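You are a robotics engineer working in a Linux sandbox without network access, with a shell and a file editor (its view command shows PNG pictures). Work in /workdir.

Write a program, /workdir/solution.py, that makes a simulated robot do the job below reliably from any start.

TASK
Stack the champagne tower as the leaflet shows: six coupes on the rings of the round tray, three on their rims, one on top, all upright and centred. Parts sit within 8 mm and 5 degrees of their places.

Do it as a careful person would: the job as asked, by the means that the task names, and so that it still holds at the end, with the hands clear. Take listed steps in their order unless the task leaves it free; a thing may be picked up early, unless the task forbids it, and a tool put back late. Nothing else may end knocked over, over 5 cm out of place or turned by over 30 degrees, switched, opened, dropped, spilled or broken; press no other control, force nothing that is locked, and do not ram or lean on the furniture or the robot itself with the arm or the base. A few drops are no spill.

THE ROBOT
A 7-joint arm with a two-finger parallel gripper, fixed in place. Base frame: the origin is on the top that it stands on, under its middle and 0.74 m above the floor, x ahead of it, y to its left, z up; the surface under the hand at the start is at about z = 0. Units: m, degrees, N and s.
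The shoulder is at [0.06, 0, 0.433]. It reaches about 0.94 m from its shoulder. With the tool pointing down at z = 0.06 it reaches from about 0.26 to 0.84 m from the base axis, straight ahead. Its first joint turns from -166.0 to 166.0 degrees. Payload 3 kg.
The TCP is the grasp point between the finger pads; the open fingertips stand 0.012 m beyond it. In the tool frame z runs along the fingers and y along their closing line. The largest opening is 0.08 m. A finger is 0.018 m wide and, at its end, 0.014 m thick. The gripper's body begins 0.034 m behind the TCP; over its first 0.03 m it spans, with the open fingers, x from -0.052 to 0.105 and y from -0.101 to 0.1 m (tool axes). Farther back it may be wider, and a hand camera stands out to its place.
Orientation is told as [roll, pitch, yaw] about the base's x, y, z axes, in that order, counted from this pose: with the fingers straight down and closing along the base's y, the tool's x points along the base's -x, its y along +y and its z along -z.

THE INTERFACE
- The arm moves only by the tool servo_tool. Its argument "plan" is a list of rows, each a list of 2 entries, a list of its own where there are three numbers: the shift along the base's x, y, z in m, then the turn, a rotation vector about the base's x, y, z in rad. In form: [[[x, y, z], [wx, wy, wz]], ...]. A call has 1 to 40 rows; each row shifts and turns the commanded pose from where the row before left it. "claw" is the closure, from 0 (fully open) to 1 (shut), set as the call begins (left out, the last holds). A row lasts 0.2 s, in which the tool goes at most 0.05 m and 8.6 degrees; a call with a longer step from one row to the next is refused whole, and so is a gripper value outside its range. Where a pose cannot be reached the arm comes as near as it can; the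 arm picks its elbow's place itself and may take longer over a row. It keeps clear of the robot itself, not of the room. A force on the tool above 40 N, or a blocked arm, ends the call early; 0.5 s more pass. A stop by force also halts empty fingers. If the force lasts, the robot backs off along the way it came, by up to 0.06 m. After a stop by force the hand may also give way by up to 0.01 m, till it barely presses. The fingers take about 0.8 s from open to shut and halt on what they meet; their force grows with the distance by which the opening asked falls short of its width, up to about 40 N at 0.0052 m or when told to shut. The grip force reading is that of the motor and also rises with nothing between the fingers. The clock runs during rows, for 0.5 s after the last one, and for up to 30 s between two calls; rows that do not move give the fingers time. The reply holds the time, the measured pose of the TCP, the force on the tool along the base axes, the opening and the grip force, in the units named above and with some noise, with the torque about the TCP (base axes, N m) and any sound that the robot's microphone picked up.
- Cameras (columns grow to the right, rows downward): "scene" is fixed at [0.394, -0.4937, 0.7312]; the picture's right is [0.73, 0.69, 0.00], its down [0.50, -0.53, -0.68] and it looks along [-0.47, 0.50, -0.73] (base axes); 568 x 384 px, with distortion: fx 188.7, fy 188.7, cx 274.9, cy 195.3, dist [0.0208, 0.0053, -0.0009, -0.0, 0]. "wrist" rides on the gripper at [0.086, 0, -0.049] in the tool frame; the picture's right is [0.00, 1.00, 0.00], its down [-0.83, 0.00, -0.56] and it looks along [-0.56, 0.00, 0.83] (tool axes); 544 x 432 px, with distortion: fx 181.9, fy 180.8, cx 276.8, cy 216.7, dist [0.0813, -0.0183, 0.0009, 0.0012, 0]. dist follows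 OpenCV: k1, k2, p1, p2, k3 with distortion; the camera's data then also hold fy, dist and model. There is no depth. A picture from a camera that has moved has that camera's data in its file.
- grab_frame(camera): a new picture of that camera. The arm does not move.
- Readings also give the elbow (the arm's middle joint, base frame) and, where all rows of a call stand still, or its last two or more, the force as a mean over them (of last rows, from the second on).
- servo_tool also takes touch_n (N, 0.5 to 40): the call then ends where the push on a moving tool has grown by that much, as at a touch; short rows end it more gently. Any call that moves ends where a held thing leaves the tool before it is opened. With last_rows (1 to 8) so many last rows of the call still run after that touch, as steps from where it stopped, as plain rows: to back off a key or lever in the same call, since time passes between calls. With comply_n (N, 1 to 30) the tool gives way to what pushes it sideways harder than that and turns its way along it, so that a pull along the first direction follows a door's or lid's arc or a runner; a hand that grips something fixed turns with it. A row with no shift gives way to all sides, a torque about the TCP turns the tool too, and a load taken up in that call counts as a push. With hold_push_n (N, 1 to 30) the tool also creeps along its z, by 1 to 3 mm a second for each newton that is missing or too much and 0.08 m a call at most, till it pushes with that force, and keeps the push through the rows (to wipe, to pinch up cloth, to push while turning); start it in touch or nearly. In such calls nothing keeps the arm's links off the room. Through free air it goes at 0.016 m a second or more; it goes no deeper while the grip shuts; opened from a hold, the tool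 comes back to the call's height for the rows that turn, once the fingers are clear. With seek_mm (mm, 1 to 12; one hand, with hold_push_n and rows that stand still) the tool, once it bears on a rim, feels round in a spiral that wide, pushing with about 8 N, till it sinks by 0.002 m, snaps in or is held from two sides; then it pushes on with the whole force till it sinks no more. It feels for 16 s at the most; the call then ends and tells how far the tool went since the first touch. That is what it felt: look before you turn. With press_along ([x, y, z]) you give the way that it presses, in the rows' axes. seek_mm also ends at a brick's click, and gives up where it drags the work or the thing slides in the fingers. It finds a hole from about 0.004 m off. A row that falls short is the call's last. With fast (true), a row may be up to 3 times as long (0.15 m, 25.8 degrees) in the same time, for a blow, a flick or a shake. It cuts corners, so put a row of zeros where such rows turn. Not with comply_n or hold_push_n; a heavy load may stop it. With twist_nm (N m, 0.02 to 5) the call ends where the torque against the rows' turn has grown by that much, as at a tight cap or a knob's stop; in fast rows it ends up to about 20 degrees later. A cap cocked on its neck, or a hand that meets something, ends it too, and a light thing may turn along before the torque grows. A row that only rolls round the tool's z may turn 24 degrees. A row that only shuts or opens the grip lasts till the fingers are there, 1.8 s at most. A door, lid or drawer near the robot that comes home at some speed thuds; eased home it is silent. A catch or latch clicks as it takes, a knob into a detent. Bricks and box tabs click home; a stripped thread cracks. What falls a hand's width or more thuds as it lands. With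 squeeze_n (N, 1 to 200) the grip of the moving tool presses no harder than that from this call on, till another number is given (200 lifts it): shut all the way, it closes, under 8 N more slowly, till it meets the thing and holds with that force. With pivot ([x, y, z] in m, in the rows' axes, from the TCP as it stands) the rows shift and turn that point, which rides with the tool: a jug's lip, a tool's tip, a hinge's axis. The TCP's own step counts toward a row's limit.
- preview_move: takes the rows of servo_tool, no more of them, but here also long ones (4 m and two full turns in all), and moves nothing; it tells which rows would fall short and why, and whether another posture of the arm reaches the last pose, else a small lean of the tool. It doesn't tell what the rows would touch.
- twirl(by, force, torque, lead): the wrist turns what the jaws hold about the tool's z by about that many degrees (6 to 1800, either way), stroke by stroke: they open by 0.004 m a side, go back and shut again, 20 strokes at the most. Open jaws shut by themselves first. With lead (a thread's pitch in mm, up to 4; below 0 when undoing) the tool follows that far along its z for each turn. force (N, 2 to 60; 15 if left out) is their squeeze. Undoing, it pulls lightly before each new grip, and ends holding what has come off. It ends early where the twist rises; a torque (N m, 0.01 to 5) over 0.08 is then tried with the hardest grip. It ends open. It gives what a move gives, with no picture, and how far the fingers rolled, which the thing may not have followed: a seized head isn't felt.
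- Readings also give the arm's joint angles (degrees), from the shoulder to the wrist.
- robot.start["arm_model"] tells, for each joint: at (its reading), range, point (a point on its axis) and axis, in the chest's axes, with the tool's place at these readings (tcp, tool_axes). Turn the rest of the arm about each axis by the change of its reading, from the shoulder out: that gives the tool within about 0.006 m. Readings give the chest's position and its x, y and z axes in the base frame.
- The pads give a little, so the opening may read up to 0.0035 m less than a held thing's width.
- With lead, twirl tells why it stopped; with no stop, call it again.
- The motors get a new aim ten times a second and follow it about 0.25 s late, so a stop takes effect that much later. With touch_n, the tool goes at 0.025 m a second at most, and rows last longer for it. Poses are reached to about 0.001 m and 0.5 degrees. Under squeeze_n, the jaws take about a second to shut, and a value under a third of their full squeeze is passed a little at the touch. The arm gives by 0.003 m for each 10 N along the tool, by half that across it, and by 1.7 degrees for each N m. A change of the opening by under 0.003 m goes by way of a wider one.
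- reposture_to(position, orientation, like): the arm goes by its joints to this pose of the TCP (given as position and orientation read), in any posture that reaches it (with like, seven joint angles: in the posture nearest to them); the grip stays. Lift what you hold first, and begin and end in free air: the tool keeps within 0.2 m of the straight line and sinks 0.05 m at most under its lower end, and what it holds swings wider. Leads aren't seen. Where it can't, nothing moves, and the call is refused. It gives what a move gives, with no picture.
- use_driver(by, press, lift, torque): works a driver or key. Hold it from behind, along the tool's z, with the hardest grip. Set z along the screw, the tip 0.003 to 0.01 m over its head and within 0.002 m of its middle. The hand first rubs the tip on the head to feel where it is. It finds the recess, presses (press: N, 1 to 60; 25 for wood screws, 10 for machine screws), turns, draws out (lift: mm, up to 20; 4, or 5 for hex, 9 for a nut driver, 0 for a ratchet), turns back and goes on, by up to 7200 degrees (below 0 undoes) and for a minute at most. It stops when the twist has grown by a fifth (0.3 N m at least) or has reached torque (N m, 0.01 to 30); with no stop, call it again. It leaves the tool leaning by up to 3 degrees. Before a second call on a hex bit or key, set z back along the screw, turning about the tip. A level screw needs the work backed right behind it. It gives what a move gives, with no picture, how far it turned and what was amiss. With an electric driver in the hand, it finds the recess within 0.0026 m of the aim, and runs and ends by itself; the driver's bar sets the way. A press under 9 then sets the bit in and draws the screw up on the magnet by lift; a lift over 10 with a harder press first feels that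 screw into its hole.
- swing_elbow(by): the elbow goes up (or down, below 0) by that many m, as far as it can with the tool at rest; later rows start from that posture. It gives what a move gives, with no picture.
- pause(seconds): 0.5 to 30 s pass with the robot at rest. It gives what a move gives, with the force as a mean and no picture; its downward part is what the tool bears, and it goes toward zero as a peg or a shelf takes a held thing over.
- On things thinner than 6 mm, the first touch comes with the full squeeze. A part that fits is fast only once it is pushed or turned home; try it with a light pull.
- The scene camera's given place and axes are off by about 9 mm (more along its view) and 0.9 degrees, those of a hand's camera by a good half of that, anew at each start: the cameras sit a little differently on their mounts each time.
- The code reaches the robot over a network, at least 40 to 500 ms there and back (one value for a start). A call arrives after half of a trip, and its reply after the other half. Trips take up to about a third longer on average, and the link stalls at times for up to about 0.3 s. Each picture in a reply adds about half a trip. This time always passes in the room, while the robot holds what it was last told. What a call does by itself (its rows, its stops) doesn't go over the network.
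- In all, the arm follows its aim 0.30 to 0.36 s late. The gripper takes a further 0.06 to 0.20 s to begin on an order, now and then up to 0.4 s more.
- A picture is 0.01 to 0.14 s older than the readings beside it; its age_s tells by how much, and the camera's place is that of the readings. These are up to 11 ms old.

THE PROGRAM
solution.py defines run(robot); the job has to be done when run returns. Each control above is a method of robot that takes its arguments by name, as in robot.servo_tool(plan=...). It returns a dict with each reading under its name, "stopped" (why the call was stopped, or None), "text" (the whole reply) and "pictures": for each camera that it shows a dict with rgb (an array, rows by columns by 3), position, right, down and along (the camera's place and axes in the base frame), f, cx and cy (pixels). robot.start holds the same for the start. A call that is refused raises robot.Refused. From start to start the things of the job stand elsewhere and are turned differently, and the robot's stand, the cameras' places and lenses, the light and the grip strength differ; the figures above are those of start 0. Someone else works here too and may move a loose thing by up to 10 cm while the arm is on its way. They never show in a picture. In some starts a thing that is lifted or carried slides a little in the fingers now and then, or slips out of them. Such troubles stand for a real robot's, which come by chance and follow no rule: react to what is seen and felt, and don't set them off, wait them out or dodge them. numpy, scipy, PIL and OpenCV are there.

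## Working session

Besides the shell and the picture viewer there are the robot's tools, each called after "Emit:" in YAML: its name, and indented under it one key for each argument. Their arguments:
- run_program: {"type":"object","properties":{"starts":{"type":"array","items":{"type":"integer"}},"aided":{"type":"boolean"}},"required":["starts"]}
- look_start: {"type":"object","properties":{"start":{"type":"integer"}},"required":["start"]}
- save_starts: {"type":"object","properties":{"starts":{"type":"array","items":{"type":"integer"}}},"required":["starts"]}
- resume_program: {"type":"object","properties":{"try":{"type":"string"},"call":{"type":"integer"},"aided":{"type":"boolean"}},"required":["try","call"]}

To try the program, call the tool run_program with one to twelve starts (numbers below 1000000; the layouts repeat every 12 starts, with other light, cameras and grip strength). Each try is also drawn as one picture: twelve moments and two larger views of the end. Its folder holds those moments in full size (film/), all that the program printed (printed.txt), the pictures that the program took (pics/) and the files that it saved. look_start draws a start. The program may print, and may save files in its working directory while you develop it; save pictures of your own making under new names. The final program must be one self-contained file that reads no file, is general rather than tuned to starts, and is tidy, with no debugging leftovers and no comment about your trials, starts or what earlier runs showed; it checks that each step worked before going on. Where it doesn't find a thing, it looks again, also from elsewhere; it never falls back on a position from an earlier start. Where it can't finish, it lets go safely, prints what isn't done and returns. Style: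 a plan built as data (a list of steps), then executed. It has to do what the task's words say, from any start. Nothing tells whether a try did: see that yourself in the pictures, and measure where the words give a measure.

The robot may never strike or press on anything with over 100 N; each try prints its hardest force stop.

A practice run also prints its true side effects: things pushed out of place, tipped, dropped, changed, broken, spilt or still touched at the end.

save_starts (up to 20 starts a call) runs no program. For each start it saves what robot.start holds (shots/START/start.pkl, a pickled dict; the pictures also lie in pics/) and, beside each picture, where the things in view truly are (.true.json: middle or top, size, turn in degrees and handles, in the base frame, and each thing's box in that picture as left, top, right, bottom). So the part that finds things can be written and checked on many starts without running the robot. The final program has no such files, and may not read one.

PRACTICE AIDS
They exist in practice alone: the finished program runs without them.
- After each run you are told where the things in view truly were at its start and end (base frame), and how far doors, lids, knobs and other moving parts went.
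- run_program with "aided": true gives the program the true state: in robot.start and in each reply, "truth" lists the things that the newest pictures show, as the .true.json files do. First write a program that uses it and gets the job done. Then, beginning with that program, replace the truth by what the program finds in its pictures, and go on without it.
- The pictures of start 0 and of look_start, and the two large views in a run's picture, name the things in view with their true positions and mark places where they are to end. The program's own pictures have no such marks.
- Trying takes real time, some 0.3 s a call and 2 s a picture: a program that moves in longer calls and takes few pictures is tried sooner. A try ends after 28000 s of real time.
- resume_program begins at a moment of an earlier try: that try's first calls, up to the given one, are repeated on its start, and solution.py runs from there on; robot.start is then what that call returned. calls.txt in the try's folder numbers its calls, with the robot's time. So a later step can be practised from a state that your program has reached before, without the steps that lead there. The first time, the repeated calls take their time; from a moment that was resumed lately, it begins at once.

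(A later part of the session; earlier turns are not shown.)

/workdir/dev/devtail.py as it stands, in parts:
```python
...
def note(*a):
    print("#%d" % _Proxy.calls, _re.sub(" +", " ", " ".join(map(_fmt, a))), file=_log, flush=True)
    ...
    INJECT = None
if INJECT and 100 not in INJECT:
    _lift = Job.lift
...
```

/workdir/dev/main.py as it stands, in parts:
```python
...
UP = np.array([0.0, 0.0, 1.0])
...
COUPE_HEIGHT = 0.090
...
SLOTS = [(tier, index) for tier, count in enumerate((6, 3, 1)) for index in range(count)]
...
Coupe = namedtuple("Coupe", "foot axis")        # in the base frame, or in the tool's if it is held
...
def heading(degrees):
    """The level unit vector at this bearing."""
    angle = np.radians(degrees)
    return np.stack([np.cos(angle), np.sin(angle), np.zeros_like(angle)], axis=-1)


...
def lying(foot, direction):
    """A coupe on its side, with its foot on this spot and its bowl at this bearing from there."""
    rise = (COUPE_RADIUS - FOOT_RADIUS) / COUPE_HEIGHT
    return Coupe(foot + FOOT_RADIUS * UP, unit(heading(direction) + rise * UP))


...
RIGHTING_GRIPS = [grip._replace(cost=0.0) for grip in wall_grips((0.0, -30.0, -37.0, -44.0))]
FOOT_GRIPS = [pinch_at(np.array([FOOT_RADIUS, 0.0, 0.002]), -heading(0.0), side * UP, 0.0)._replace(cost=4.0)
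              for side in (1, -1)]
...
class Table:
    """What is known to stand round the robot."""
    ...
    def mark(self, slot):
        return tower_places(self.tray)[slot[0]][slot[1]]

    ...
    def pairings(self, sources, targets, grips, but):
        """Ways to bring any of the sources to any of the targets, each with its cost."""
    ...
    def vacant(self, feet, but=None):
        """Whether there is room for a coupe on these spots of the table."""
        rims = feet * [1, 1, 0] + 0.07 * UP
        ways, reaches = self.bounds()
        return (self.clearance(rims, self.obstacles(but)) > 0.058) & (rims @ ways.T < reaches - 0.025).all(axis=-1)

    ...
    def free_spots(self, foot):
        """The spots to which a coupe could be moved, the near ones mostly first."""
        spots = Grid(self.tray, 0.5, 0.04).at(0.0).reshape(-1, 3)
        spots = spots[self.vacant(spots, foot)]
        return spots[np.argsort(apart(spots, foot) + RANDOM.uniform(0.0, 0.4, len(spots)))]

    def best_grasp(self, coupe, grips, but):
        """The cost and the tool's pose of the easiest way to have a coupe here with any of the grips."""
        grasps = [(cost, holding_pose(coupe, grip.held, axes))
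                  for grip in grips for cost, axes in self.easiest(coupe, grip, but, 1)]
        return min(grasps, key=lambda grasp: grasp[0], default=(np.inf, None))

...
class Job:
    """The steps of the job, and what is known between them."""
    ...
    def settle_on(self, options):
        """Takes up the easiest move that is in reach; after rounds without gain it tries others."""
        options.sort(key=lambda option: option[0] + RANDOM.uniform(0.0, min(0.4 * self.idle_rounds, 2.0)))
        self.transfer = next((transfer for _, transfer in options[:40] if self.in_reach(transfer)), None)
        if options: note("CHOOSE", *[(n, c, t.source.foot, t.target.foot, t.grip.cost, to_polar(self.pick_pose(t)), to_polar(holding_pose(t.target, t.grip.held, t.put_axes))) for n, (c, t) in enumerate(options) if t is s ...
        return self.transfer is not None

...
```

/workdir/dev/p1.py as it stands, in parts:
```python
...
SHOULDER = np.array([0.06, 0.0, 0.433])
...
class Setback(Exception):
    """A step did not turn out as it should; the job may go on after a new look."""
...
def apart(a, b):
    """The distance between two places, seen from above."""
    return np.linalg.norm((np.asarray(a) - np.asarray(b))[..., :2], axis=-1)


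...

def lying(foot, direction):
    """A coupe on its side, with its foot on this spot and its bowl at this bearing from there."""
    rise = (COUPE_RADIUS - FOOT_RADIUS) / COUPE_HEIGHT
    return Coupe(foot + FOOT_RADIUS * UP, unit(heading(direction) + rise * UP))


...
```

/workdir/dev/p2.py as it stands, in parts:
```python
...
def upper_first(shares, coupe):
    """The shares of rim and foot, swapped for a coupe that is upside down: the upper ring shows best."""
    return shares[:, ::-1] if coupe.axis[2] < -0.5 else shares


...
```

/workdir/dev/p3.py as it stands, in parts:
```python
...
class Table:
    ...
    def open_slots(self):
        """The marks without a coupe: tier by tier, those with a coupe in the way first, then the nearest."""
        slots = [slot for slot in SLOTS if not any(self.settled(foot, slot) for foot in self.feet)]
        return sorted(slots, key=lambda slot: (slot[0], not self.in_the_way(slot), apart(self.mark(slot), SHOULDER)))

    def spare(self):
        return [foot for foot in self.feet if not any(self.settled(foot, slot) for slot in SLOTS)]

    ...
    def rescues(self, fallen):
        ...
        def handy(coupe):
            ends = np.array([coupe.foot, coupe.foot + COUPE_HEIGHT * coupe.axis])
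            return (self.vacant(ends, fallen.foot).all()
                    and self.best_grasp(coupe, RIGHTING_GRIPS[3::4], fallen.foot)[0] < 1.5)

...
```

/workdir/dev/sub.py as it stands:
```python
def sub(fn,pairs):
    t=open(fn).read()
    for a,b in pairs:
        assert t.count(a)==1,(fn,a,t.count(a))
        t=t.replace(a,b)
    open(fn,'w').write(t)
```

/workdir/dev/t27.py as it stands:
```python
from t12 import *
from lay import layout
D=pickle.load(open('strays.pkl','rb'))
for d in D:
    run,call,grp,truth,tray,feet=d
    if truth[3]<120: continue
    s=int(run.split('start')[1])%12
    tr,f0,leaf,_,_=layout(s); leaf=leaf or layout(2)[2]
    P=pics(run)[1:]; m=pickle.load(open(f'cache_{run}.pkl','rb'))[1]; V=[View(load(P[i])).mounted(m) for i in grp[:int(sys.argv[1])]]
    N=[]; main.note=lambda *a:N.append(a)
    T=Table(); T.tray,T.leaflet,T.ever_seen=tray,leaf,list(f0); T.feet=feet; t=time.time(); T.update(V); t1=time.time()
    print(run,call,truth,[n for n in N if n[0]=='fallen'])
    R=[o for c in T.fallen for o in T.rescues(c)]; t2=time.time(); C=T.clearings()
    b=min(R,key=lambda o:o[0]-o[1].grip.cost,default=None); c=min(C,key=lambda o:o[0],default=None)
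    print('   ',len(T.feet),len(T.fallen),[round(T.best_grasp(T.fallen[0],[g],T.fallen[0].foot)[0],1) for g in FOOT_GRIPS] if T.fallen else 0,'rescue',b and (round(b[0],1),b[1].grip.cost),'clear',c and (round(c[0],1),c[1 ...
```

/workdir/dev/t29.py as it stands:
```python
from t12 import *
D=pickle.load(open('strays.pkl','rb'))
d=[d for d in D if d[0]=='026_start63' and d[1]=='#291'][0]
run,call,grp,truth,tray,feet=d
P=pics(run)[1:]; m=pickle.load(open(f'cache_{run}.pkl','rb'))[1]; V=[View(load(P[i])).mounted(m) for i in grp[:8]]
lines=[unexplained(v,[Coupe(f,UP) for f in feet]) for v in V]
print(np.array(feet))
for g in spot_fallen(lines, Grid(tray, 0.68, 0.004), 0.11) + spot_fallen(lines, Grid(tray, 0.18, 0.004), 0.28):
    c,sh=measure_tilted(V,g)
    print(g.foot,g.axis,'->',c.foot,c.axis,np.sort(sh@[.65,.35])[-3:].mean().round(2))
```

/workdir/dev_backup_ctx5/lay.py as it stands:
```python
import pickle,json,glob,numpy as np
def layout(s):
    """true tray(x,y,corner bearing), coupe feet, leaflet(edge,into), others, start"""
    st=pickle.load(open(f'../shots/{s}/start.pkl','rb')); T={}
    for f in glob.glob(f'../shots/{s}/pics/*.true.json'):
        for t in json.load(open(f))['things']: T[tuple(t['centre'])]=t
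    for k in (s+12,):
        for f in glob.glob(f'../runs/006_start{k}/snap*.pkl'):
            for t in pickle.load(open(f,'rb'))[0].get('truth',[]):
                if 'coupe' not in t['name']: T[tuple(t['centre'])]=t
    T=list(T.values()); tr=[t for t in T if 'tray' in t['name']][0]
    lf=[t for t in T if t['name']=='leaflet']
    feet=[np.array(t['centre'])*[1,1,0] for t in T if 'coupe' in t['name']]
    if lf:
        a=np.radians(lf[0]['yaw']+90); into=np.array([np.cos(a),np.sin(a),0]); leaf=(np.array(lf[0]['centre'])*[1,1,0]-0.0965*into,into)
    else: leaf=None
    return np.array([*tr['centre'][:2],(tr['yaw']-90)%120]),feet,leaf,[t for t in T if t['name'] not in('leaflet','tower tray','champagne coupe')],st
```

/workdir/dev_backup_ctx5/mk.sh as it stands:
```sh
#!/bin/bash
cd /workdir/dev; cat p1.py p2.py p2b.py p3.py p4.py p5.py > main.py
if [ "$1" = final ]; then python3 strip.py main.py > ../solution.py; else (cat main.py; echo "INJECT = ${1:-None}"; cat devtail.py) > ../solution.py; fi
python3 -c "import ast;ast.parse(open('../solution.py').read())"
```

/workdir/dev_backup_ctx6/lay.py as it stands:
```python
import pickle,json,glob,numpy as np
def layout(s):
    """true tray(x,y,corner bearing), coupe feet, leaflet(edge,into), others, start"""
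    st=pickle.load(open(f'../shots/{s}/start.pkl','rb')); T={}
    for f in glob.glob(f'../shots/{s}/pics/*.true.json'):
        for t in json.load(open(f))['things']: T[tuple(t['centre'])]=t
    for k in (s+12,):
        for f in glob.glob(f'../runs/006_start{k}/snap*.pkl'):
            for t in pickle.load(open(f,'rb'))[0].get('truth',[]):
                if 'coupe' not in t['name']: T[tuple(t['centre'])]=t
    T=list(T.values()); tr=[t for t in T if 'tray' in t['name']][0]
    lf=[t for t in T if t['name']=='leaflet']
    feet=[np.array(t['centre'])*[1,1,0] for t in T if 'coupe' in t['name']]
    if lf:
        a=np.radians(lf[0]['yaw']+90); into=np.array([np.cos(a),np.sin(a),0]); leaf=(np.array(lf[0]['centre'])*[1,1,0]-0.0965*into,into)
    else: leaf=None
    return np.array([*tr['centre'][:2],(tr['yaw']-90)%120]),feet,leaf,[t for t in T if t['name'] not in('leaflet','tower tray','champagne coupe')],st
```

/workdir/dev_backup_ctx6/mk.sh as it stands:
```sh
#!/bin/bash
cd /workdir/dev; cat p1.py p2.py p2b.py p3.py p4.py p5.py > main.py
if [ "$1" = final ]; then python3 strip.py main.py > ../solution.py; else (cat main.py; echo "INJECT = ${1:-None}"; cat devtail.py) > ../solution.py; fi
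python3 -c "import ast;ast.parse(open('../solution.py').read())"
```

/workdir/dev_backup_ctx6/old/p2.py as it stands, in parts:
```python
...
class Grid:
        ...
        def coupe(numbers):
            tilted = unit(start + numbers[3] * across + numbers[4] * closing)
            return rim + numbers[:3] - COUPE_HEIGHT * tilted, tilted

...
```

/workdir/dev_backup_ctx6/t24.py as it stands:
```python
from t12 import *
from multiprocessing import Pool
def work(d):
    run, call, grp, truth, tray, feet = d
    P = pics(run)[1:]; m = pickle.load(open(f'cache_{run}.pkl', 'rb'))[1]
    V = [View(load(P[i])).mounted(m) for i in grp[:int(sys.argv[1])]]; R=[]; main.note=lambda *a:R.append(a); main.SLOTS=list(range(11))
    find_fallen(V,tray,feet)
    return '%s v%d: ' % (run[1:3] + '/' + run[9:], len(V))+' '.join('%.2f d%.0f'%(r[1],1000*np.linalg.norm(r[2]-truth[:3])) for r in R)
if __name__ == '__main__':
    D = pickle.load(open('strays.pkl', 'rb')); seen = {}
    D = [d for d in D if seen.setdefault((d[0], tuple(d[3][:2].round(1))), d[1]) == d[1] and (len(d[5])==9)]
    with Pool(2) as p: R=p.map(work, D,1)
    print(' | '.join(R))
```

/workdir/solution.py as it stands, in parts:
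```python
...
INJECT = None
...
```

```bash
cd /workdir/dev; sed -i 's/Grid(tray, 0.18, 0.004), 0.28)/Grid(tray, 0.24, 0.004), 0.28)/' p2.py t29.py; ./mk.sh; python3 t29.py | tail -6; (python3 t27.py 4 > o1.txt &  python3 t27.py 12 > o2.txt; wait); cat o1.txt o2.txt | sed 's/np.float[0-9]*//g' | cut -c1-250 | grep -v "^  "; python3 t24.py 8
```

```text
[0.727 0.102 0.1  ] [-0.341  0.027 -0.94 ] -> [0.726 0.103 0.1  ] [-0.393 -0.001 -0.919] 0.63
[0.731 0.102 0.096] [-0.5    0.    -0.866] -> [0.726 0.103 0.1  ] [-0.396 -0.    -0.918] 0.63
[0.723 0.106 0.096] [-0.635  0.099 -0.766] -> [0.717 0.109 0.102] [-0.665  0.072 -0.743] 0.34
[0.723 0.102 0.096] [-0.638 -0.075 -0.766] -> [0.717 0.107 0.095] [-0.68  -0.118 -0.724] 0.51
[0.727 0.102 0.1  ] [-0.311 -0.143 -0.94 ] -> [0.726 0.103 0.1  ] [-0.392 -0.002 -0.92 ] 0.63
[0.719 0.106 0.1  ] [-0.754  0.137 -0.643] -> [0.706 0.111 0.114] [-0.74   0.116 -0.662] 0.38
026_start60 #227 [  0.281   0.062   0.057 173.   ] [('fallen', (0.3596733), array([0.281, 0.062, 0.057]), (96.02565011578085), (173.78361958226483))]
026_start60 #272 [  0.267   0.062   0.057 173.   ] [('fallen', (0.37865737), array([0.266, 0.062, 0.057]), (101.33260074076281), (172.07340572634283))]
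026_start60 #349 [  0.267   0.062   0.057 173.   ] [('fallen', (0.29926243), array([0.263, 0.065, 0.056]), (112.13004250121945), (167.05990542168684))]
026_start63 #243 [  0.71    0.103   0.056 159.   ] [('fallen', (0.6189489), array([0.709, 0.103, 0.058]), (177.54412236386457), (158.09184950309375))]
026_start63 #291 [  0.71    0.103   0.056 159.   ] [('fallen', (0.5369444444444444), array([0.708, 0.103, 0.058]), (-178.80577402598666), (156.32516973074667))]
026_start60 #227 [  0.281   0.062   0.057 173.   ] [('fallen', (0.43983236), array([0.281, 0.062, 0.056]), (96.89421170373863), (173.51228092451885))]
026_start60 #272 [  0.267   0.062   0.057 173.   ] [('fallen', (0.46426558), array([0.265, 0.062, 0.056]), (110.36898016877234), (172.293351802052))]
026_start60 #349 [  0.267   0.062   0.057 173.   ] [('fallen', (0.4580916), array([0.265, 0.062, 0.056]), (108.42348211698932), (171.60258846542828))]
026_start63 #243 [  0.71    0.103   0.056 159.   ] [('fallen', (0.64596546), array([0.709, 0.103, 0.059]), (178.34774357770655), (157.21454562161497))]
026_start63 #291 [  0.71    0.103   0.056 159.   ] [('fallen', (0.6706876), array([0.709, 0.103, 0.058]), (179.6894535008402), (157.12561656937697))]
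18/0 v8: 0.57 d3 0.32 d377 | 18/10 v4: 0.58 d1 0.16 d215 | 18/5 v4: 0.61 d2 0.24 d264 | 18/7 v4: 0.64 d2 0.19 d280 | 18/8 v8: 0.48 d4 0.12 d350 | 18/8 v4: 0.54 d1 0.17 d334 | 21/1 v4: 0.71 d1 0.26 d472 | 21/12 v4: 0.68 d2 0.39 d499 | 21/4 v4: 0.74 d2 0.31 d248 | 21/4 v4: 0.96 d2 0.20 d379 | 21/5 v4: 0.81 d2 0.32 d881 | 21/5 v4: 0.74 d1 0.26 d246 | 22/50 v4: 0.82 d1 0.29 d341 | 22/50 v4: 0.79 d1 0.23 d194 | 22/53 v4: 0.76 d2 0.28 d258 | 22/53 v4: 0.86 d1 0.23 d338 | 22/54 v8: 0.48 d1 0.19 d430 | 22/56 v4: 0.72 d3 0.35 d163 | 22/56 v4: 0.74 d2 0.34 d260 | 22/57 v8: 0.64 d1 0.37 d178 | 26/60 v8: 0.41 d1 | 26/61 v4: 0.57 d1 0.34 d393 | 26/62 v4: 0.83 d3 0.38 d147 | 26/63 v8: 0.64 d3 0.26 d676 | 26/65 v4: 0.71 d1 0.31 d381 | 26/65 v4: 0.84 d1 0.29 d475 | 26/67 v4: 0.55 d2 0.24 d184 | 26/67 v4: 0.56 d2 0.31 d698 | 26/68 v4: 0.70 d1 0.36 d307
```

```bash
cd /workdir/dev; python3 - <<'E'
t=open('devtail.py').read()
t=t.replace("if INJECT and 100 not in INJECT:","if INJECT and max(INJECT) < 100:")
t+='''
if INJECT and 200 in INJECT:
    _rep = Job.choose_repair
    def _rep2(self):
        T = self.table
        self.stage = getattr(self, "stage", 0) + 1
        if self.stage > 2: return _rep(self)
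        self.idle_rounds = -2
        span = FOOT_GRIPS[2:]
        if self.stage == 1:
            foot = T.feet[int(abs(T.tray[0]) * 1e5) % 10]
            def handy(c): return T.vacant(np.array([c.foot, c.foot + COUPE_HEIGHT * c.axis]), foot).all() and T.best_grasp(c, span, foot)[0] < 3
            laid = [lying(s - 0.045 * heading(a), a) for s in T.free_spots(foot)[:60] for a in np.arange(0.0, 360.0, 30.0)]
            ok = self.settle_on(T.pairings([Coupe(foot, UP)], list(filter(handy, laid)), RIGHTING_GRIPS, foot))
        else:
            c = T.fallen[0]
            ok = self.settle_on(T.pairings([c], [Coupe(s + COUPE_HEIGHT * UP, -UP) for s in T.free_spots(c.foot)[:30]], span, c.foot))
        note("INJECT stage", self.stage, ok)
        return ok
    Job.choose_repair = _rep2
'''
open('devtail.py','w').write(t)
E
./mk.sh "(200,)"; python3 -c "
import sys; sys.path.insert(0,'/workdir'); import solution; print('ok')"
```

```text
ok
```

Emit:
run_program:
  starts: [0,1,3]
  aided: true

```text
start 0: the program crashed; ended at 15 s after 11 calls; force stops 0; side effects: none; picture: runs/028_start0/film.png
truly, at the start (base frame, m): tower tray middle [0.299, -0.039, 0.008], turned -84.0 degrees; champagne coupe middle [0.226, 0.185, 0.045], turned -90.0 degrees; champagne coupe middle [0.326, 0.196, 0.045], turned -96.0 degrees; champagne coupe middle [0.43, 0.185, 0.045], turned -90.0 degrees; champagne coupe middle [0.25, 0.311, 0.045], turned -105.0 degrees; champagne coupe middle [0.406, 0.309, 0.045], turned -96.0 degrees; champagne coupe middle [0.155, -0.277, 0.045], turned -89.0 degrees; champagne coupe middle [0.279, -0.27, 0.045], turned -80.0 degrees; champagne coupe middle [0.43, -0.265, 0.045], turned -90.0 degrees; champagne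 coupe middle [0.226, -0.374, 0.045], turned -90.0 degrees; champagne coupe middle [0.43, -0.372, 0.045], turned -86.0 degrees; leaflet middle [0.582, -0.04, 0.133], turned -90.0 degrees
truly, at the end (base frame, m): tower tray middle [0.299, -0.039, 0.008], turned -84.0 degrees; champagne coupe middle [0.226, 0.185, 0.045], turned -90.0 degrees; champagne coupe middle [0.326, 0.196, 0.045], turned -96.0 degrees; champagne coupe middle [0.43, 0.185, 0.045], turned -90.0 degrees; champagne coupe middle [0.25, 0.311, 0.045], turned -105.0 degrees; champagne coupe middle [0.406, 0.309, 0.045], turned -96.0 degrees; champagne coupe middle [0.155, -0.277, 0.045], turned -89.0 degrees; champagne coupe middle [0.279, -0.27, 0.045], turned -80.0 degrees; champagne coupe middle [0.43, -0.265, 0.045], turned -90.0 degrees; champagne coupe middle [0.226, -0.374, 0.045], turned -90.0 degrees; champagne coupe middle [0.43, -0.372, 0.045], turned -86.0 degrees; leaflet middle [0.582, -0.04, 0.133], turned -90.0 degrees
Traceback (most recent call last):
  File "solution.py", line 1393, in run
    _run(_Proxy(robot))
    ~~~~^^^^^^^^^^^^^^^
  File "solution.py", line 1337, in run
    step(job, slot)
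    ~~~~^^^^^^^^^^^
  File "solution.py", line 1176, in choose
    if not self.settle_on(self.table.transfers(slot)):
           ~~~~~~~~~~~~~~^^^^^^^^^^^^^^^^^^^^^^^^^^^^
  File "solution.py", line 1162, in settle_on
    options.sort(key=lambda option: option[0] + RANDOM.uniform(0.0, min(0.4 * self.idle_rounds, 2.0)))
    ~~~~~~~~~~~~^^^^^^^^^^^^^^^^^^^^^^^^^^^^^^^^^^^^^^^^^^^^^^^^^^^^^^^^^^^^^^^^^^^^^^^^^^^^^^^^^^^^^^
  File "solution.py", line 1162, in <lambda>
    options.sort(key=lambda option: option[0] + RANDOM.uniform(0.0, min(0.4 * self.idle_rounds, 2.0)))
                                                ~~~~~~~~~~~~~~^^^^^^^^^^^^^^^^^^^^^^^^^^^^^^^^^^^^^^^
  File "numpy/random/_generator.pyx", line 1098, in numpy.random._generator.Generator.uniform
  File "numpy/random/_common.pyx", line 635, in numpy.random._common.cont
  File "numpy/random/_common.pyx", line 433, in numpy.random._common.check_constraint
ValueError: high - low < 0

start 1: the program crashed; ended at 14 s after 11 calls; force stops 0; side effects: none; picture: runs/028_start1/film.png
truly, at the start (base frame, m): tower tray middle [0.476, -0.311, 0.008], turned -180.0 degrees; champagne coupe middle [0.555, -0.096, 0.045], turned -157.0 degrees; champagne coupe middle [0.686, -0.31, 0.045], turned -174.0 degrees; champagne coupe middle [0.686, -0.416, 0.045], turned -178.0 degrees; champagne coupe middle [0.749, -0.207, 0.045], turned 173.0 degrees; champagne coupe middle [0.819, -0.422, 0.045], turned -167.0 degrees; champagne coupe middle [0.233, -0.161, 0.045], turned 162.0 degrees; champagne coupe middle [0.229, -0.305, 0.045], turned -170.0 degrees; champagne coupe middle [0.234, -0.426, 0.045], turned -177.0 degrees; champagne coupe middle [0.092, -0.261, 0.045], turned 148.0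 degrees; champagne coupe middle [0.082, -0.391, 0.045], turned -169.0 degrees; leaflet middle [0.46, -0.582, 0.133], turned 180.0 degrees
truly, at the end (base frame, m): tower tray middle [0.476, -0.311, 0.008], turned -180.0 degrees; champagne coupe middle [0.555, -0.096, 0.045], turned -157.0 degrees; champagne coupe middle [0.686, -0.31, 0.045], turned -174.0 degrees; champagne coupe middle [0.686, -0.416, 0.045], turned -178.0 degrees; champagne coupe middle [0.749, -0.207, 0.045], turned 173.0 degrees; champagne coupe middle [0.819, -0.422, 0.045], turned -167.0 degrees; champagne coupe middle [0.233, -0.161, 0.045], turned 162.0 degrees; champagne coupe middle [0.229, -0.305, 0.045], turned -170.0 degrees; champagne coupe middle [0.234, -0.426, 0.045], turned -177.0 degrees; champagne coupe middle [0.092, -0.261, 0.045], turned 148.0 degrees; champagne coupe middle [0.082, -0.391, 0.045], turned -169.0 degrees; leaflet middle [0.46, -0.582, 0.133], turned 180.0 degrees
Traceback (most recent call last):
  File "solution.py", line 1393, in run
    _run(_Proxy(robot))
    ~~~~^^^^^^^^^^^^^^^
  File "solution.py", line 1336, in run
    for step, slot in build_plan(job.table.open_slots(), job.choose_repair()):
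                                                         ~~~~~~~~~~~~~~~~~^^
  File "solution.py", line 1467, in _rep2
    ok = self.settle_on(T.pairings([Coupe(foot, UP)], list(filter(handy, laid)), RIGHTING_GRIPS, foot))
  File "solution.py", line 1162, in settle_on
    options.sort(key=lambda option: option[0] + RANDOM.uniform(0.0, min(0.4 * self.idle_rounds, 2.0)))
    ~~~~~~~~~~~~^^^^^^^^^^^^^^^^^^^^^^^^^^^^^^^^^^^^^^^^^^^^^^^^^^^^^^^^^^^^^^^^^^^^^^^^^^^^^^^^^^^^^^
  File "solution.py", line 1162, in <lambda>
    options.sort(key=lambda option: option[0] + RANDOM.uniform(0.0, min(0.4 * self.idle_rounds, 2.0)))
                                                ~~~~~~~~~~~~~~^^^^^^^^^^^^^^^^^^^^^^^^^^^^^^^^^^^^^^^
  File "numpy/random/_generator.pyx", line 1098, in numpy.random._generator.Generator.uniform
  File "numpy/random/_common.pyx", line 635, in numpy.random._common.cont
  File "numpy/random/_common.pyx", line 433, in numpy.random._common.check_constraint
ValueError: high - low < 0

start 3: the program crashed; ended at 19 s after 13 calls; force stops 0; side effects: none; picture: runs/028_start3/film.png
truly, at the start (base frame, m): tower tray middle [0.547, 0.103, 0.008], turned -137.0 degrees; champagne coupe middle [0.628, 0.324, 0.045], turned -125.0 degrees; champagne coupe middle [0.711, 0.258, 0.045], turned -135.0 degrees; champagne coupe middle [0.78, 0.193, 0.045], turned -137.0 degrees; champagne coupe middle [0.709, 0.426, 0.045], turned -102.0 degrees; champagne coupe middle [0.835, 0.33, 0.045], turned -113.0 degrees; champagne coupe middle [0.257, 0.048, 0.045], turned -106.0 degrees; champagne coupe middle [0.387, -0.049, 0.045], turned -145.0 degrees; champagne coupe middle [0.461, -0.117, 0.045], turned -135.0 degrees; champagne coupe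 middle [0.255, -0.116, 0.045], turned -127.0 degrees; champagne coupe middle [0.379, -0.234, 0.045], turned -123.0 degrees; leaflet middle [0.737, -0.086, 0.133], turned -135.0 degrees; gin miniature middle [0.247, -0.339, 0.051], turned -135.0 degrees; gold-rimmed flute middle [0.184, -0.262, 0.072], turned -135.0 degrees; champagne piccolo middle [0.184, -0.403, 0.095], turned -135.0 degrees; gold-rimmed flute middle [0.113, -0.332, 0.072], turned -135.0 degrees
truly, at the end (base frame, m): tower tray middle [0.547, 0.103, 0.008], turned -137.0 degrees; champagne coupe middle [0.628, 0.324, 0.045], turned -125.0 degrees; champagne coupe middle [0.711, 0.258, 0.045], turned -135.0 degrees; champagne coupe middle [0.78, 0.193, 0.045], turned -137.0 degrees; champagne coupe middle [0.709, 0.426, 0.045], turned -102.0 degrees; champagne coupe middle [0.835, 0.33, 0.045], turned -113.0 degrees; champagne coupe middle [0.257, 0.048, 0.045], turned -106.0 degrees; champagne coupe middle [0.387, -0.049, 0.045], turned -145.0 degrees; champagne coupe middle [0.461, -0.117, 0.045], turned -135.0 degrees; champagne coupe middle [0.255, -0.116, 0.045], turned -127.0 degrees; champagne coupe middle [0.379, -0.234, 0.045], turned -123.0 degrees; leaflet middle [0.737, -0.086, 0.133], turned -135.0 degrees
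Traceback (most recent call last):
  File "solution.py", line 1393, in run
    _run(_Proxy(robot))
    ~~~~^^^^^^^^^^^^^^^
  File "solution.py", line 1337, in run
    step(job, slot)
    ~~~~^^^^^^^^^^^
  File "solution.py", line 1176, in choose
    if not self.settle_on(self.table.transfers(slot)):
           ~~~~~~~~~~~~~~^^^^^^^^^^^^^^^^^^^^^^^^^^^^
  File "solution.py", line 1162, in settle_on
    options.sort(key=lambda option: option[0] + RANDOM.uniform(0.0, min(0.4 * self.idle_rounds, 2.0)))
    ~~~~~~~~~~~~^^^^^^^^^^^^^^^^^^^^^^^^^^^^^^^^^^^^^^^^^^^^^^^^^^^^^^^^^^^^^^^^^^^^^^^^^^^^^^^^^^^^^^
  File "solution.py", line 1162, in <lambda>
    options.sort(key=lambda option: option[0] + RANDOM.uniform(0.0, min(0.4 * self.idle_rounds, 2.0)))
                                                ~~~~~~~~~~~~~~^^^^^^^^^^^^^^^^^^^^^^^^^^^^^^^^^^^^^^^
  File "numpy/random/_generator.pyx", line 1098, in numpy.random._generator.Generator.uniform
  File "numpy/random/_common.pyx", line 635, in numpy.random._common.cont
  File "numpy/random/_common.pyx", line 433, in numpy.random._common.check_constraint
ValueError: high - low < 0
```

```bash
cd /workdir/dev; sed -i 's/self.idle_rounds = -2/self.idle_rounds = 0/' devtail.py; cat > t30.py <<'E'
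from t12 import *
from lay import layout
for s in (0,1,3):
    tr,f0,leaf,_,_=layout(s); leaf=leaf or layout(2)[2]
    for name,feet in (('start',list(f0)[1:]),('late',None)):
        T=Table(); T.tray,T.leaflet,T.ever_seen=tr,leaf,list(f0)
        T.feet=feet or [T.mark(x) for x in SLOTS[:7]]+[f0[4],f0[9]]
        spots=T.free_spots(f0[0])[:80]; span=FOOT_GRIPS[2:]
        up=np.array([[T.best_grasp(Coupe(p+0.09*UP,-UP),[g],None)[0] for g in span] for p in spots])
        laid=[lying(p-0.045*heading(a),a) for p in spots for a in np.arange(0,360,36.)]
        laid=[c for c in laid if T.vacant(np.array([c.foot,c.foot+.09*c.axis])).all()]
        ly=np.array([[T.best_grasp(c,[g],None)[0] for g in span] for c in laid])
        rg=np.array([T.best_grasp(c,RIGHTING_GRIPS[3::4],None)[0] for c in laid])
        print(s,name,len(spots),'upside median',np.median(up,0).round(1),'share<4.5',(up.min(1)<4.5).mean().round(2),'| laid',len(laid),'min',ly.min(0).round(1),'handy',(rg<1.5).sum(),'min handy',ly[rg<1.5].min(0).round(1) if (rg<1.5).any() else None, 'min rg<3',ly[rg<3].min(0).round(1))
E
python3 t30.py
```

```text
Traceback (most recent call last):
  File "/workdir/dev/t30.py", line 14, in <module>
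    print(s,name,len(spots),'upside median',np.median(up,0).round(1),'share<4.5',(up.min(1)<4.5).mean().round(2),'| laid',len(laid),'min',ly.min(0).round(1),'handy',(rg<1.5).sum(),'min handy',ly[rg<1.5].min(0).round(1) if (rg<1.5).any() else None, 'min rg<3',ly[rg<3].min(0).round(1))
                                                                                                                                                                                                                                                                   ~~~~~~~~~~~~^^^
ValueError: zero-size array to reduction operation minimum which has no identity
```

```bash
cd /workdir/dev; sed -i "s/, 'min rg<3',ly\[rg<3\].min(0).round(1))/, 'min rg<3',ly[rg<3].min(0,initial=99).round(1), 'rg',np.sort(rg)[:3].round(1))/" t30.py; python3 t30.py
```

```text
0 start 10 upside median [20.4 26.5 37.3] share<4.5 0.0 | laid 4 min [109.6 104.1 100.5] handy 0 min handy None min rg<3 [99. 99. 99.] rg [  72.7   79.4 2078.4]
0 late 54 upside median [2.8 5.2 8.4] share<4.5 0.65 | laid 168 min [9.9 5.4 1. ] handy 13 min handy [9.9 5.4 4.3] min rg<3 [9.9 5.4 1. ] rg [0.1 0.2 0.4]
1 start 36 upside median [ 2.5  6.2 12.5] share<4.5 0.67 | laid 63 min [3.6 0.7 0.8] handy 7 min handy [43.2 21.6  7.1] min rg<3 [43.2 21.6  7.1] rg [0.1 0.1 0.1]
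1 late 80 upside median [1.2 2.4 4.7] share<4.5 0.94 | laid 389 min [3.6 0.7 0.8] handy 88 min handy [6.2 1.4 1.3] min rg<3 [6.2 1.4 1.3] rg [0.1 0.1 0.1]
3 start 25 upside median [ 8.8 14.4 20.4] share<4.5 0.32 | laid 32 min [24.1 16.4  9.1] handy 1 min handy [96.5 93.1 88.8] min rg<3 [96.5 93.1 88.8] rg [ 1.1  4.1 13.6]
3 late 76 upside median [1.5 3.4 7.2] share<4.5 0.71 | laid 291 min [3.6 0.7 0.8] handy 58 min handy [10.4  1.8  1.5] min rg<3 [10.4  1.8  1.5] rg [0.1 0.1 0.1]
```

```bash
cd /workdir/dev; python3 - <<'E'
from sub import sub
sub('p1.py',[('''def lying(foot''','''def upside_down(coupe):
    return coupe.axis[2] < -0.5


def lying(foot''')])
sub('p2.py',[("if coupe.axis[2] < -0.5 else shares","if upside_down(coupe) else shares")])
sub('p3.py',[('''            return (self.vacant(ends, fallen.foot).all()
                    and self.best_grasp(coupe, RIGHTING_GRIPS[3::4], fallen.foot)[0] < 1.5)''',
'''            return self.vacant(ends, fallen.foot).all() and (
                upside_down(fallen) or self.best_grasp(coupe, RIGHTING_GRIPS[3::4], fallen.foot)[0] < 1.5)''')])
sub('devtail.py',[('''        self.stage = getattr(self, "stage", 0) + 1
''','''        if len(T.open_slots()) > 4: return _rep(self)
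        self.stage = getattr(self, "stage", 0) + 1
'''),("foot = T.feet[int(abs(T.tray[0]) * 1e5) % 10]","foot = min(T.spare(), key=lambda f: abs(apart(f, SHOULDER) - 0.45))"),
("    Job.choose_repair = _rep2\n",'''    Job.choose_repair = _rep2
    _insp = Job.inspect
    def _insp2(self, slot):
        if not hasattr(self, "stage"): raise Setback("injection begins")
        _insp(self, slot)
    Job.inspect = _insp2
''')])
E
./mk.sh "(200,)"; python3 t27.py 12 | sed 's/np.float[0-9]*//g' | cut -c1-250 | grep "^  "
```

```text
    9 1 [inf, inf, (21.5), (18.4), (24.3)] rescue None clear ((2.5), array([ 0.249, -0.046,  0.095]), array([ 0.158, -0.22 ,  0.   ])) 25 2 1
    9 1 [inf, inf, (27.3), (23.6), (29.8)] rescue None clear ((2.4), array([ 0.248, -0.046,  0.095]), array([ 0.158, -0.22 ,  0.   ])) 25 2 1
    9 1 [inf, inf, (64.9), (54.4), (50.3)] rescue None clear ((1.3), array([0.319, 0.006, 0.095]), array([ 0.438, -0.22 ,  0.   ])) 26 2 1
    9 1 [inf, inf, (1.1), (3.5), (6.3)] rescue ((12.2), 6.0) clear ((3.6), array([0.642, 0.128, 0.005]), array([0.607, 0.322, 0.   ])) 25 4 1
    9 1 [inf, inf, (6.0), (9.4), (10.2)] rescue ((18.8), 6.0) clear ((0.7), array([0.595, 0.114, 0.095]), array([0.607, 0.322, 0.   ])) 25 2 1
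```

Emit:
run_program:
  starts: [0,1,3]
  aided: true

```text
start 0: the program crashed; ended at 551 s after 314 calls; force stops 0; side effects: none; picture: runs/029_start0/film.png
truly, at the start (base frame, m): tower tray middle [0.299, -0.039, 0.008], turned -84.0 degrees; champagne coupe middle [0.226, 0.185, 0.045], turned -90.0 degrees; champagne coupe middle [0.326, 0.196, 0.045], turned -96.0 degrees; champagne coupe middle [0.43, 0.185, 0.045], turned -90.0 degrees; champagne coupe middle [0.25, 0.311, 0.045], turned -105.0 degrees; champagne coupe middle [0.406, 0.309, 0.045], turned -96.0 degrees; champagne coupe middle [0.155, -0.277, 0.045], turned -89.0 degrees; champagne coupe middle [0.279, -0.27, 0.045], turned -80.0 degrees; champagne coupe middle [0.43, -0.265, 0.045], turned -90.0 degrees; champagne coupe middle [0.226, -0.374, 0.045], turned -90.0 degrees; champagne coupe middle [0.43, -0.372, 0.045], turned -86.0 degrees; leaflet middle [0.582, -0.04, 0.133], turned -90.0 degrees
truly, at the end (base frame, m): tower tray middle [0.299, -0.039, 0.008], turned -84.0 degrees; champagne coupe middle [0.249, -0.042, 0.14], turned -125.0 degrees; champagne coupe middle [0.34, 0.05, 0.05], turned -74.0 degrees; champagne coupe middle [0.271, -0.002, 0.05], turned -42.0 degrees; champagne coupe middle [0.321, 0.004, 0.14], turned -97.0 degrees; champagne coupe middle [0.408, 0.31, 0.045], turned -97.0 degrees; champagne coupe middle [0.277, -0.084, 0.05], turned 6.0 degrees; champagne coupe middle [0.2, -0.049, 0.05], turned -107.0 degrees; champagne coupe middle [0.347, -0.037, 0.05], turned 12.0 degrees; champagne coupe middle [0.326, -0.08, 0.14], turned -82.0 degrees; champagne coupe middle [0.355, -0.12, 0.05], turned 1.0 degrees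; leaflet middle [0.582, -0.04, 0.133], turned -90.0 degrees
Setback: the coupe slid in the fingers
Setback: the coupe slid in the fingers
Setback: injection begins
Setback: the coupe slid in the fingers
Traceback (most recent call last):
  File "solution.py", line 1397, in run
    _run(_Proxy(robot))
    ~~~~^^^^^^^^^^^^^^^
  File "solution.py", line 1340, in run
    for step, slot in build_plan(job.table.open_slots(), job.choose_repair()):
                                                         ~~~~~~~~~~~~~~~~~^^
  File "solution.py", line 1474, in _rep2
    c = T.fallen[0]
        ~~~~~~~~^^^
IndexError: list index out of range

start 1: the program ran to its end; ended at 601 s after 343 calls; force stops 0; side effects: none; picture: runs/029_start1/film.png
truly, at the start (base frame, m): tower tray middle [0.476, -0.311, 0.008], turned -180.0 degrees; champagne coupe middle [0.555, -0.096, 0.045], turned -157.0 degrees; champagne coupe middle [0.686, -0.31, 0.045], turned -174.0 degrees; champagne coupe middle [0.686, -0.416, 0.045], turned -178.0 degrees; champagne coupe middle [0.749, -0.207, 0.045], turned 173.0 degrees; champagne coupe middle [0.819, -0.422, 0.045], turned -167.0 degrees; champagne coupe middle [0.233, -0.161, 0.045], turned 162.0 degrees; champagne coupe middle [0.229, -0.305, 0.045], turned -170.0 degrees; champagne coupe middle [0.234, -0.426, 0.045], turned -177.0 degrees; champagne coupe middle [0.092, -0.261, 0.045], turned 148.0 degrees; champagne coupe middle [0.082, -0.391, 0.045], turned -169.0 degrees; leaflet middle [0.46, -0.582, 0.133], turned 180.0 degrees
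truly, at the end (base frame, m): tower tray middle [0.476, -0.311, 0.008], turned -180.0 degrees; champagne coupe middle [0.476, -0.213, 0.05], turned -174.0 degrees; champagne coupe middle [0.519, -0.288, 0.05], turned -115.0 degrees; champagne coupe middle [0.476, -0.36, 0.05], turned 115.0 degrees; champagne coupe middle [0.562, -0.36, 0.05], turned 115.0 degrees; champagne coupe middle [0.475, -0.311, 0.23], turned 71.0 degrees; champagne coupe middle [0.518, -0.337, 0.14], turned -162.0 degrees; champagne coupe middle [0.391, -0.36, 0.05], turned 153.0 degrees; champagne coupe middle [0.433, -0.287, 0.05], turned -163.0 degrees; champagne coupe middle [0.432, -0.338, 0.14], turned 156.0 degrees; champagne coupe middle [0.475, -0.261, 0.14], turned 172.0 degrees; leaflet middle [0.46, -0.582, 0.133], turned 180.0 degrees
Setback: injection begins
Setback: the coupe is no longer where it was
The tower stands.

start 3: the program ran to its end; ended at 1079 s after 597 calls; force stops 1, the hardest at 113 N; side effects: none; picture: runs/029_start3/film.png
truly, at the start (base frame, m): tower tray middle [0.547, 0.103, 0.008], turned -137.0 degrees; champagne coupe middle [0.628, 0.324, 0.045], turned -125.0 degrees; champagne coupe middle [0.711, 0.258, 0.045], turned -135.0 degrees; champagne coupe middle [0.78, 0.193, 0.045], turned -137.0 degrees; champagne coupe middle [0.709, 0.426, 0.045], turned -102.0 degrees; champagne coupe middle [0.835, 0.33, 0.045], turned -113.0 degrees; champagne coupe middle [0.257, 0.048, 0.045], turned -106.0 degrees; champagne coupe middle [0.387, -0.049, 0.045], turned -145.0 degrees; champagne coupe middle [0.461, -0.117, 0.045], turned -135.0 degrees; champagne coupe middle [0.255, -0.116, 0.045], turned -127.0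 degrees; champagne coupe middle [0.379, -0.234, 0.045], turned -123.0 degrees; leaflet middle [0.737, -0.086, 0.133], turned -135.0 degrees; gin miniature middle [0.247, -0.339, 0.051], turned -135.0 degrees; gold-rimmed flute middle [0.184, -0.262, 0.072], turned -135.0 degrees; champagne piccolo middle [0.184, -0.403, 0.095], turned -135.0 degrees; gold-rimmed flute middle [0.113, -0.332, 0.072], turned -135.0 degrees
truly, at the end (base frame, m): tower tray middle [0.547, 0.103, 0.008], turned -137.0 degrees; champagne coupe middle [0.479, 0.175, 0.05], turned -112.0 degrees; champagne coupe middle [0.558, 0.152, 0.05], turned 160.0 degrees; champagne coupe middle [0.578, 0.067, 0.05], turned -113.0 degrees; champagne coupe middle [0.641, 0.125, 0.05], turned -166.0 degrees; champagne coupe middle [0.594, 0.115, 0.14], turned 90.0 degrees; champagne coupe middle [0.547, 0.101, 0.23], turned -114.0 degrees; champagne coupe middle [0.498, 0.089, 0.05], turned -51.0 degrees; champagne coupe middle [0.513, 0.138, 0.14], turned -151.0 degrees; champagne coupe middle [0.531, 0.054, 0.14], turned -122.0 degrees; champagne coupe middle [0.517, 0.008, 0.05], turned 81.0 degrees; leaflet middle [0.737, -0.086, 0.133], turned -135.0 degrees
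Setback: injection begins
Setback: stopped in row 8: the held thing left the tool; the commanded pose is now the me
Setback: stopped in row 27: the force on the tool passed its limit at 113 N (the readings
Setback: the coupe is no longer where it was
Setback: the coupe is no longer where it was
The tower stands.
```

```bash
cd /workdir; awk '/injection begins/{f=1} f' runs/029_start3/log.txt | grep -v "PIC\|count\|TRUE" | cut -c1-260 | head -75
```

```text
#165 SETBACK injection begins (0.658 0.1654 0.1373) 0.0217
#173 survey 10 ((1 1) (1 2) (1 0) (2 0)) ([ 1.6 -1.2] [0.2 2. ] [-2.3 -1.6] [ 0.3 -0.5] [ 1.7 -0.7] [0.8 1.5])
#173 INJECT stage 1 False
#174 CHOOSE (0 1.236 [ 0.3789 -0.2335 0. ] [0.5119 0.14 0.095 ] 0 [ 0.4 -30.7 0.1 -10. 0. -6.8] [ 0.5 21.8 0.2 -10. 0. 0.7]) 240
#176 sight ([ 0.3801 -0.2331 0. ] [0. 0. 1.]) [0.0011 0.0004 0. ] [[0.9833 0.7 ]]
#180 pinch [-0.0008 0.0003 -0.0002] 0.0051 32.8 (0.1 -0.6 0.7)
#182 hold [ 0.3805 -0.231 0.074 ] tilt 0.4921 slid [-0.5 -3. ] moved 2.067 [[0.8833 0.9833]] 0.0051
#184 hold [ 0.4648 -0.1146 0.0738] tilt 0.2971 slid [-0.8 -2.8] moved 1.117 [[0.9 0.95]] 0.0051
#185  TEXT servo_tool stopped in row 8: the held thing left the tool; the commanded pose is now the measured one (0.4855 -0.0601 0.2076) 0 (8.3 7.2 -15.1 149.6 -19 25.6 22.5)
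#185 SETBACK stopped in row 8: the held thing left the tool; the commanded pose is now the measured one (0.4855 -0.0601 0.2076) 0
#189  NEW champagne coupe (0.46 -0.114 0.036) 84
#195 fallen 0.7953 [ 0.4599 -0.1139 0.0354] -110 82.24
#195 survey 9 ((1 1) (1 2) (1 0) (2 0)) ([ 1.3 -1.5] [-0.2 1.6] [-2.7 -2.1] [-0.1 -1. ] [ 1.3 -1.2] [0.8 1.3])
#196 CHOOSE (0 87.21 [ 0.4751 -0.072 0.0293] [ 0.4062 -0.1163 0.09 ] 6 [ 0.4 -10.2 0. -5.7 41.6 76.9] [ 0.4 -18.6 0.1 0. -56. 138.6]) 540
#196 INJECT stage 2 True
#197  TEXT servo_tool stopped in row 27: the force on the tool passed its limit at 113 N (the readings are from after the stop); the commanded pose is now the measured one (0.4893 -0.0328 0.0793) 0.08 (15.6 35.6 -9.3 131.2 -49.4 43.1 -16.1)
#197 SETBACK stopped in row 27: the force on the tool passed its limit at 113 N (the readings are from after the stop); the commanded pose is now the measured one (0.4893 -0.0328 0.0793) 0.08
#201  NEW champagne coupe (0.479 0.197 0.055) 12
#201  NEW champagne coupe (0.569 0.164 0.05) 0
#201  NEW champagne coupe (0.601 0.089 0.05) 0
#201  NEW champagne coupe (0.657 0.134 0.054) 9
#201  NEW champagne coupe (0.497 0.13 0.05) 0
#201  NEW champagne coupe (0.527 0.055 0.05) 0
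#207 fallen 0.7622 [ 0.4599 -0.114 0.0357] -110.2 82.55
#207 tray again 0.0004321 0.8208
#207 survey 9 ((0 3) (0 1) (0 2) (0 5) (0 4) (0 0) (1 1) (1 2) (1 0) (2 0)) ()
#208 CHOOSE (0 1.071 [0.5276 0.0556 0.005 ] [0.6062 0.3637 0. ] 0 [ 0.5 2.4 0.1 10. 0. 20.1] [ 0.7 30.3 0.1 10. 0. 7.2]) 1200
#210 sight ([0.5273 0.0573 0.005 ] [0. 0. 1.]) [-0.0002 0.0017 0. ] [[0.9 0.7667]]
#214 pinch [-0.0006 0.0005 -0.0017] 0.0048 32.6 (-0.9 0 0.2)
#216 hold [0.5281 0.0595 0.0806] tilt 0.2875 slid [-1.9809 0.1956] moved 0.6487 [[0.8667 0.9167]] 0.0048
#218 hold [0.6022 0.3643 0.1688] tilt 1.602 slid [-2.2 0.3] moved 3.41 [[0.8833 1. ]] 0.0047
#220 hold [0.607 0.3644 0.084 ] tilt 0.2153 slid [-2.2 0.5] moved 0.3894 [[0.8667 1. ]] 0.0047
#224 hold [0.606 0.3634 0.0573] tilt 0.2806 slid [-2.1 0.9] moved 0.4441 [[0.8833 0.9833]] 0.0047
#226 touch stopped in row 11: the force on the tool changed by as much [0.0016 0.0017 0.0005] (-0.7 0.2 0.3) 0.0047
#229 stand [0.6062 0.3637 0. ] [0.0014 0.0016 0. ] [[0.9333 0.8167]]
#233  TEXT swing_elbow out of reach, approached as far as the arm can: row 1 (0.7041 0.0871 0.3793) 0.0216 (19.8 31 -23.1 83.7 30.2 84.8 42.6)
#238 fallen 0.7667 [ 0.4598 -0.1141 0.0353] -109.6 81.99
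#238 tray again 0.0005402 0.9125
#238 survey 9 ((0 3) (0 1) (0 5) (0 4) (0 0) (0 2) (1 1) (1 2) (1 0) (2 0)) ()
#239 CHOOSE (0 4.657 [ 0.4747 -0.0721 0.029 ] [ 0.3831 -0.0377 0.031 ] 4 [ 0.4 -9.8 0.1 -8.2 13.5 -11.7] [ 0.3 -4.9 0.1 -8.2 39. 30.7]) 95
#241  TEXT swing_elbow out of reach, approached as far as the arm can: row 1 (0.4928 -0.0695 0.0967) 0.0216 (11.4 30.8 -16.8 135.4 8.7 30.5 8.4)
#242 sight ([ 0.4759 -0.0716 0.029 ] [-0.3477 -0.9272 0.1394]) [0.0012 0.0005 0. ] [[0.75 1. ]]
#246 pinch [ 0.0005 -0.0006 0.0006] 0.0042 33.1 (0.4 -0.9 0.3)
#248 hold [ 0.4584 -0.1102 0.0616] tilt 84.1 slid [1.084 1.1338] moved 2.262 [[0.7833 1. ]] 0.0041
#250 hold [ 0.4019 -0.0791 0.0599] tilt 85.59 slid [0. 7.9] moved 7.436 [[0.95 0.9167]] 0.0032
#252 hold [ 0.4063 -0.077 0.0489] tilt 83.89 slid [-0.1 7.6] moved 0.3958 [[0.95 0.9167]] 0.0032
#256 touch stopped in row 13: the force on the tool changed by as much [-0.0008 -0.0004 -0.0008] (0.3 0.8 -1.1) 0.0032
#259  NEW champagne coupe (0.404 -0.077 0.035) 84
#259 stand [ 0.3831 -0.0377 0.031 ] [-0.0025 0.0002 0. ] [[0.75 0.7833]]
#261  TEXT swing_elbow out of reach, approached as far as the arm can: row 1 (0.4683 0.0326 0.3806) 0.0221 (19.9 -12.7 -22.4 138.6 15.4 68.5 46.2)
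#268 fallen 0.7781 [ 0.4043 -0.0773 0.0338] -58.4 83.17
#268 tray again 0.0005382 0.9125
#268 survey 9 ((0 3) (0 1) (0 5) (0 4) (0 0) (0 2) (1 1) (1 2) (1 0) (2 0)) ()
#269 CHOOSE (0 3.172 [ 0.3809 -0.0392 0.0285] [ 0.4462 -0.1163 0. ] 0 [ 0.4 -13.5 0.1 33.6 27.7 -12.2] [ 0.4 -20.2 0.1 -13.8 -43.2 138.2]) 107
#271 sight ([ 0.3823 -0.0375 0.0285] [ 0.521 -0.8452 0.1189]) [0.0014 0.0017 0. ] [[0.7 0.95]]
#277 pinch [0.0003 0.0014 0.0013] 0.005 33.1 (-0.1 -0.5 0.5)
#279 hold [ 0.409 -0.0755 0.0649] tilt 84.51 slid [-1.2 -2.4] moved 2.69 [[0.85 0.9333]] 0.005
#281 hold [ 0.4057 -0.1014 0.0572] tilt 73.85 slid [-1.2 -3. ] moved 1.455 [[0.8333 0.9667]] 0.005
#283 hold [ 0.4452 -0.1175 0.0718] tilt 1.589 slid [-1.6 -3.4] moved 1.179 [[0.75 0.85]] 0.005
#285 hold [ 0.4451 -0.1165 0.0577] tilt 0.06824 slid [-1.3 -3.6] moved 1.154 [[0.7333 0.7833]] 0.005
#287 touch stopped in row 10: the force on the tool changed by as much [ 0.0017 -0.0002 0.0011] (1.1 0.4 0) 0.0049
#290 stand [ 0.4462 -0.1163 0. ] [ 0.0011 -0.0001 0. ] [[0.8333 1. ]]
#292  TEXT swing_elbow out of reach, approached as far as the arm can: row 1 (0.543 0.0742 0.3814) 0.0222 (-101.7 -5.7 102.3 123.1 25.1 73 40.4)
#295  TEXT swing_elbow out of reach, approached as far as the arm can: row 1 (0.7024 0.0965 0.379) 0.0222 (-153 -40 147.3 71.2 27.7 97.8 15.9)
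#298  TEXT swing_elbow out of reach, approached as far as the arm can: row 1 (0.4466 0.1411 0.3822) 0.0222 (-130.3 22.9 150.8 147.4 -13.6 53.6 69.8)
#301  TEXT swing_elbow out of reach, approached as far as the arm can: row 1 (0.5926 0.2027 0.3807) 0.0222 (-135.9 -17 147.7 105.2 27.8 78 41.1)
#302 tray again 0.0004839 0.9125
#302 survey 10 ((0 3) (0 1) (0 5) (0 4) (0 0) (0 2) (1 1) (1 2) (1 0) (2 0)) ()
#303 room 0.3091 (-65.8 -8.7 141.9 117.8 6.8 55.7 25)
#304 unwind (76.2 6.8 1.4 117.9 -0.2 55.4 30.2) (0.1834 0.5565 0.3799) None
#305 CHOOSE (0 0.5342 [0.4972 0.1306 0.005 ] [0.4983 0.0922 0.005 ] 0.2304 [ 0.4 13.2 0.1 10.2 11.8 -42.1] [ 0.4 7. 0.1 10.2 11.8 -5.9]) 60
#307  TEXT swing_elbow out of reach, approached as far as the arm can: row 1 (0.4704 0.0888 0.1385) 0.0222 (26.3 19.9 -13.2 144.8 50.3 26.5 -3.7)
#308 sight ([0.4982 0.1312 0.005 ] [0. 0. 1.]) [0.0011 0.0007 0. ] [[0.8167 0.7 ]]
#312 pinch [ 0.0002 -0.0003 -0.0011] 0.0041 33.3 (0.6 0.7 1.3)
#314  NEW champagne coupe (0.479 0.195 0.055) 10
```

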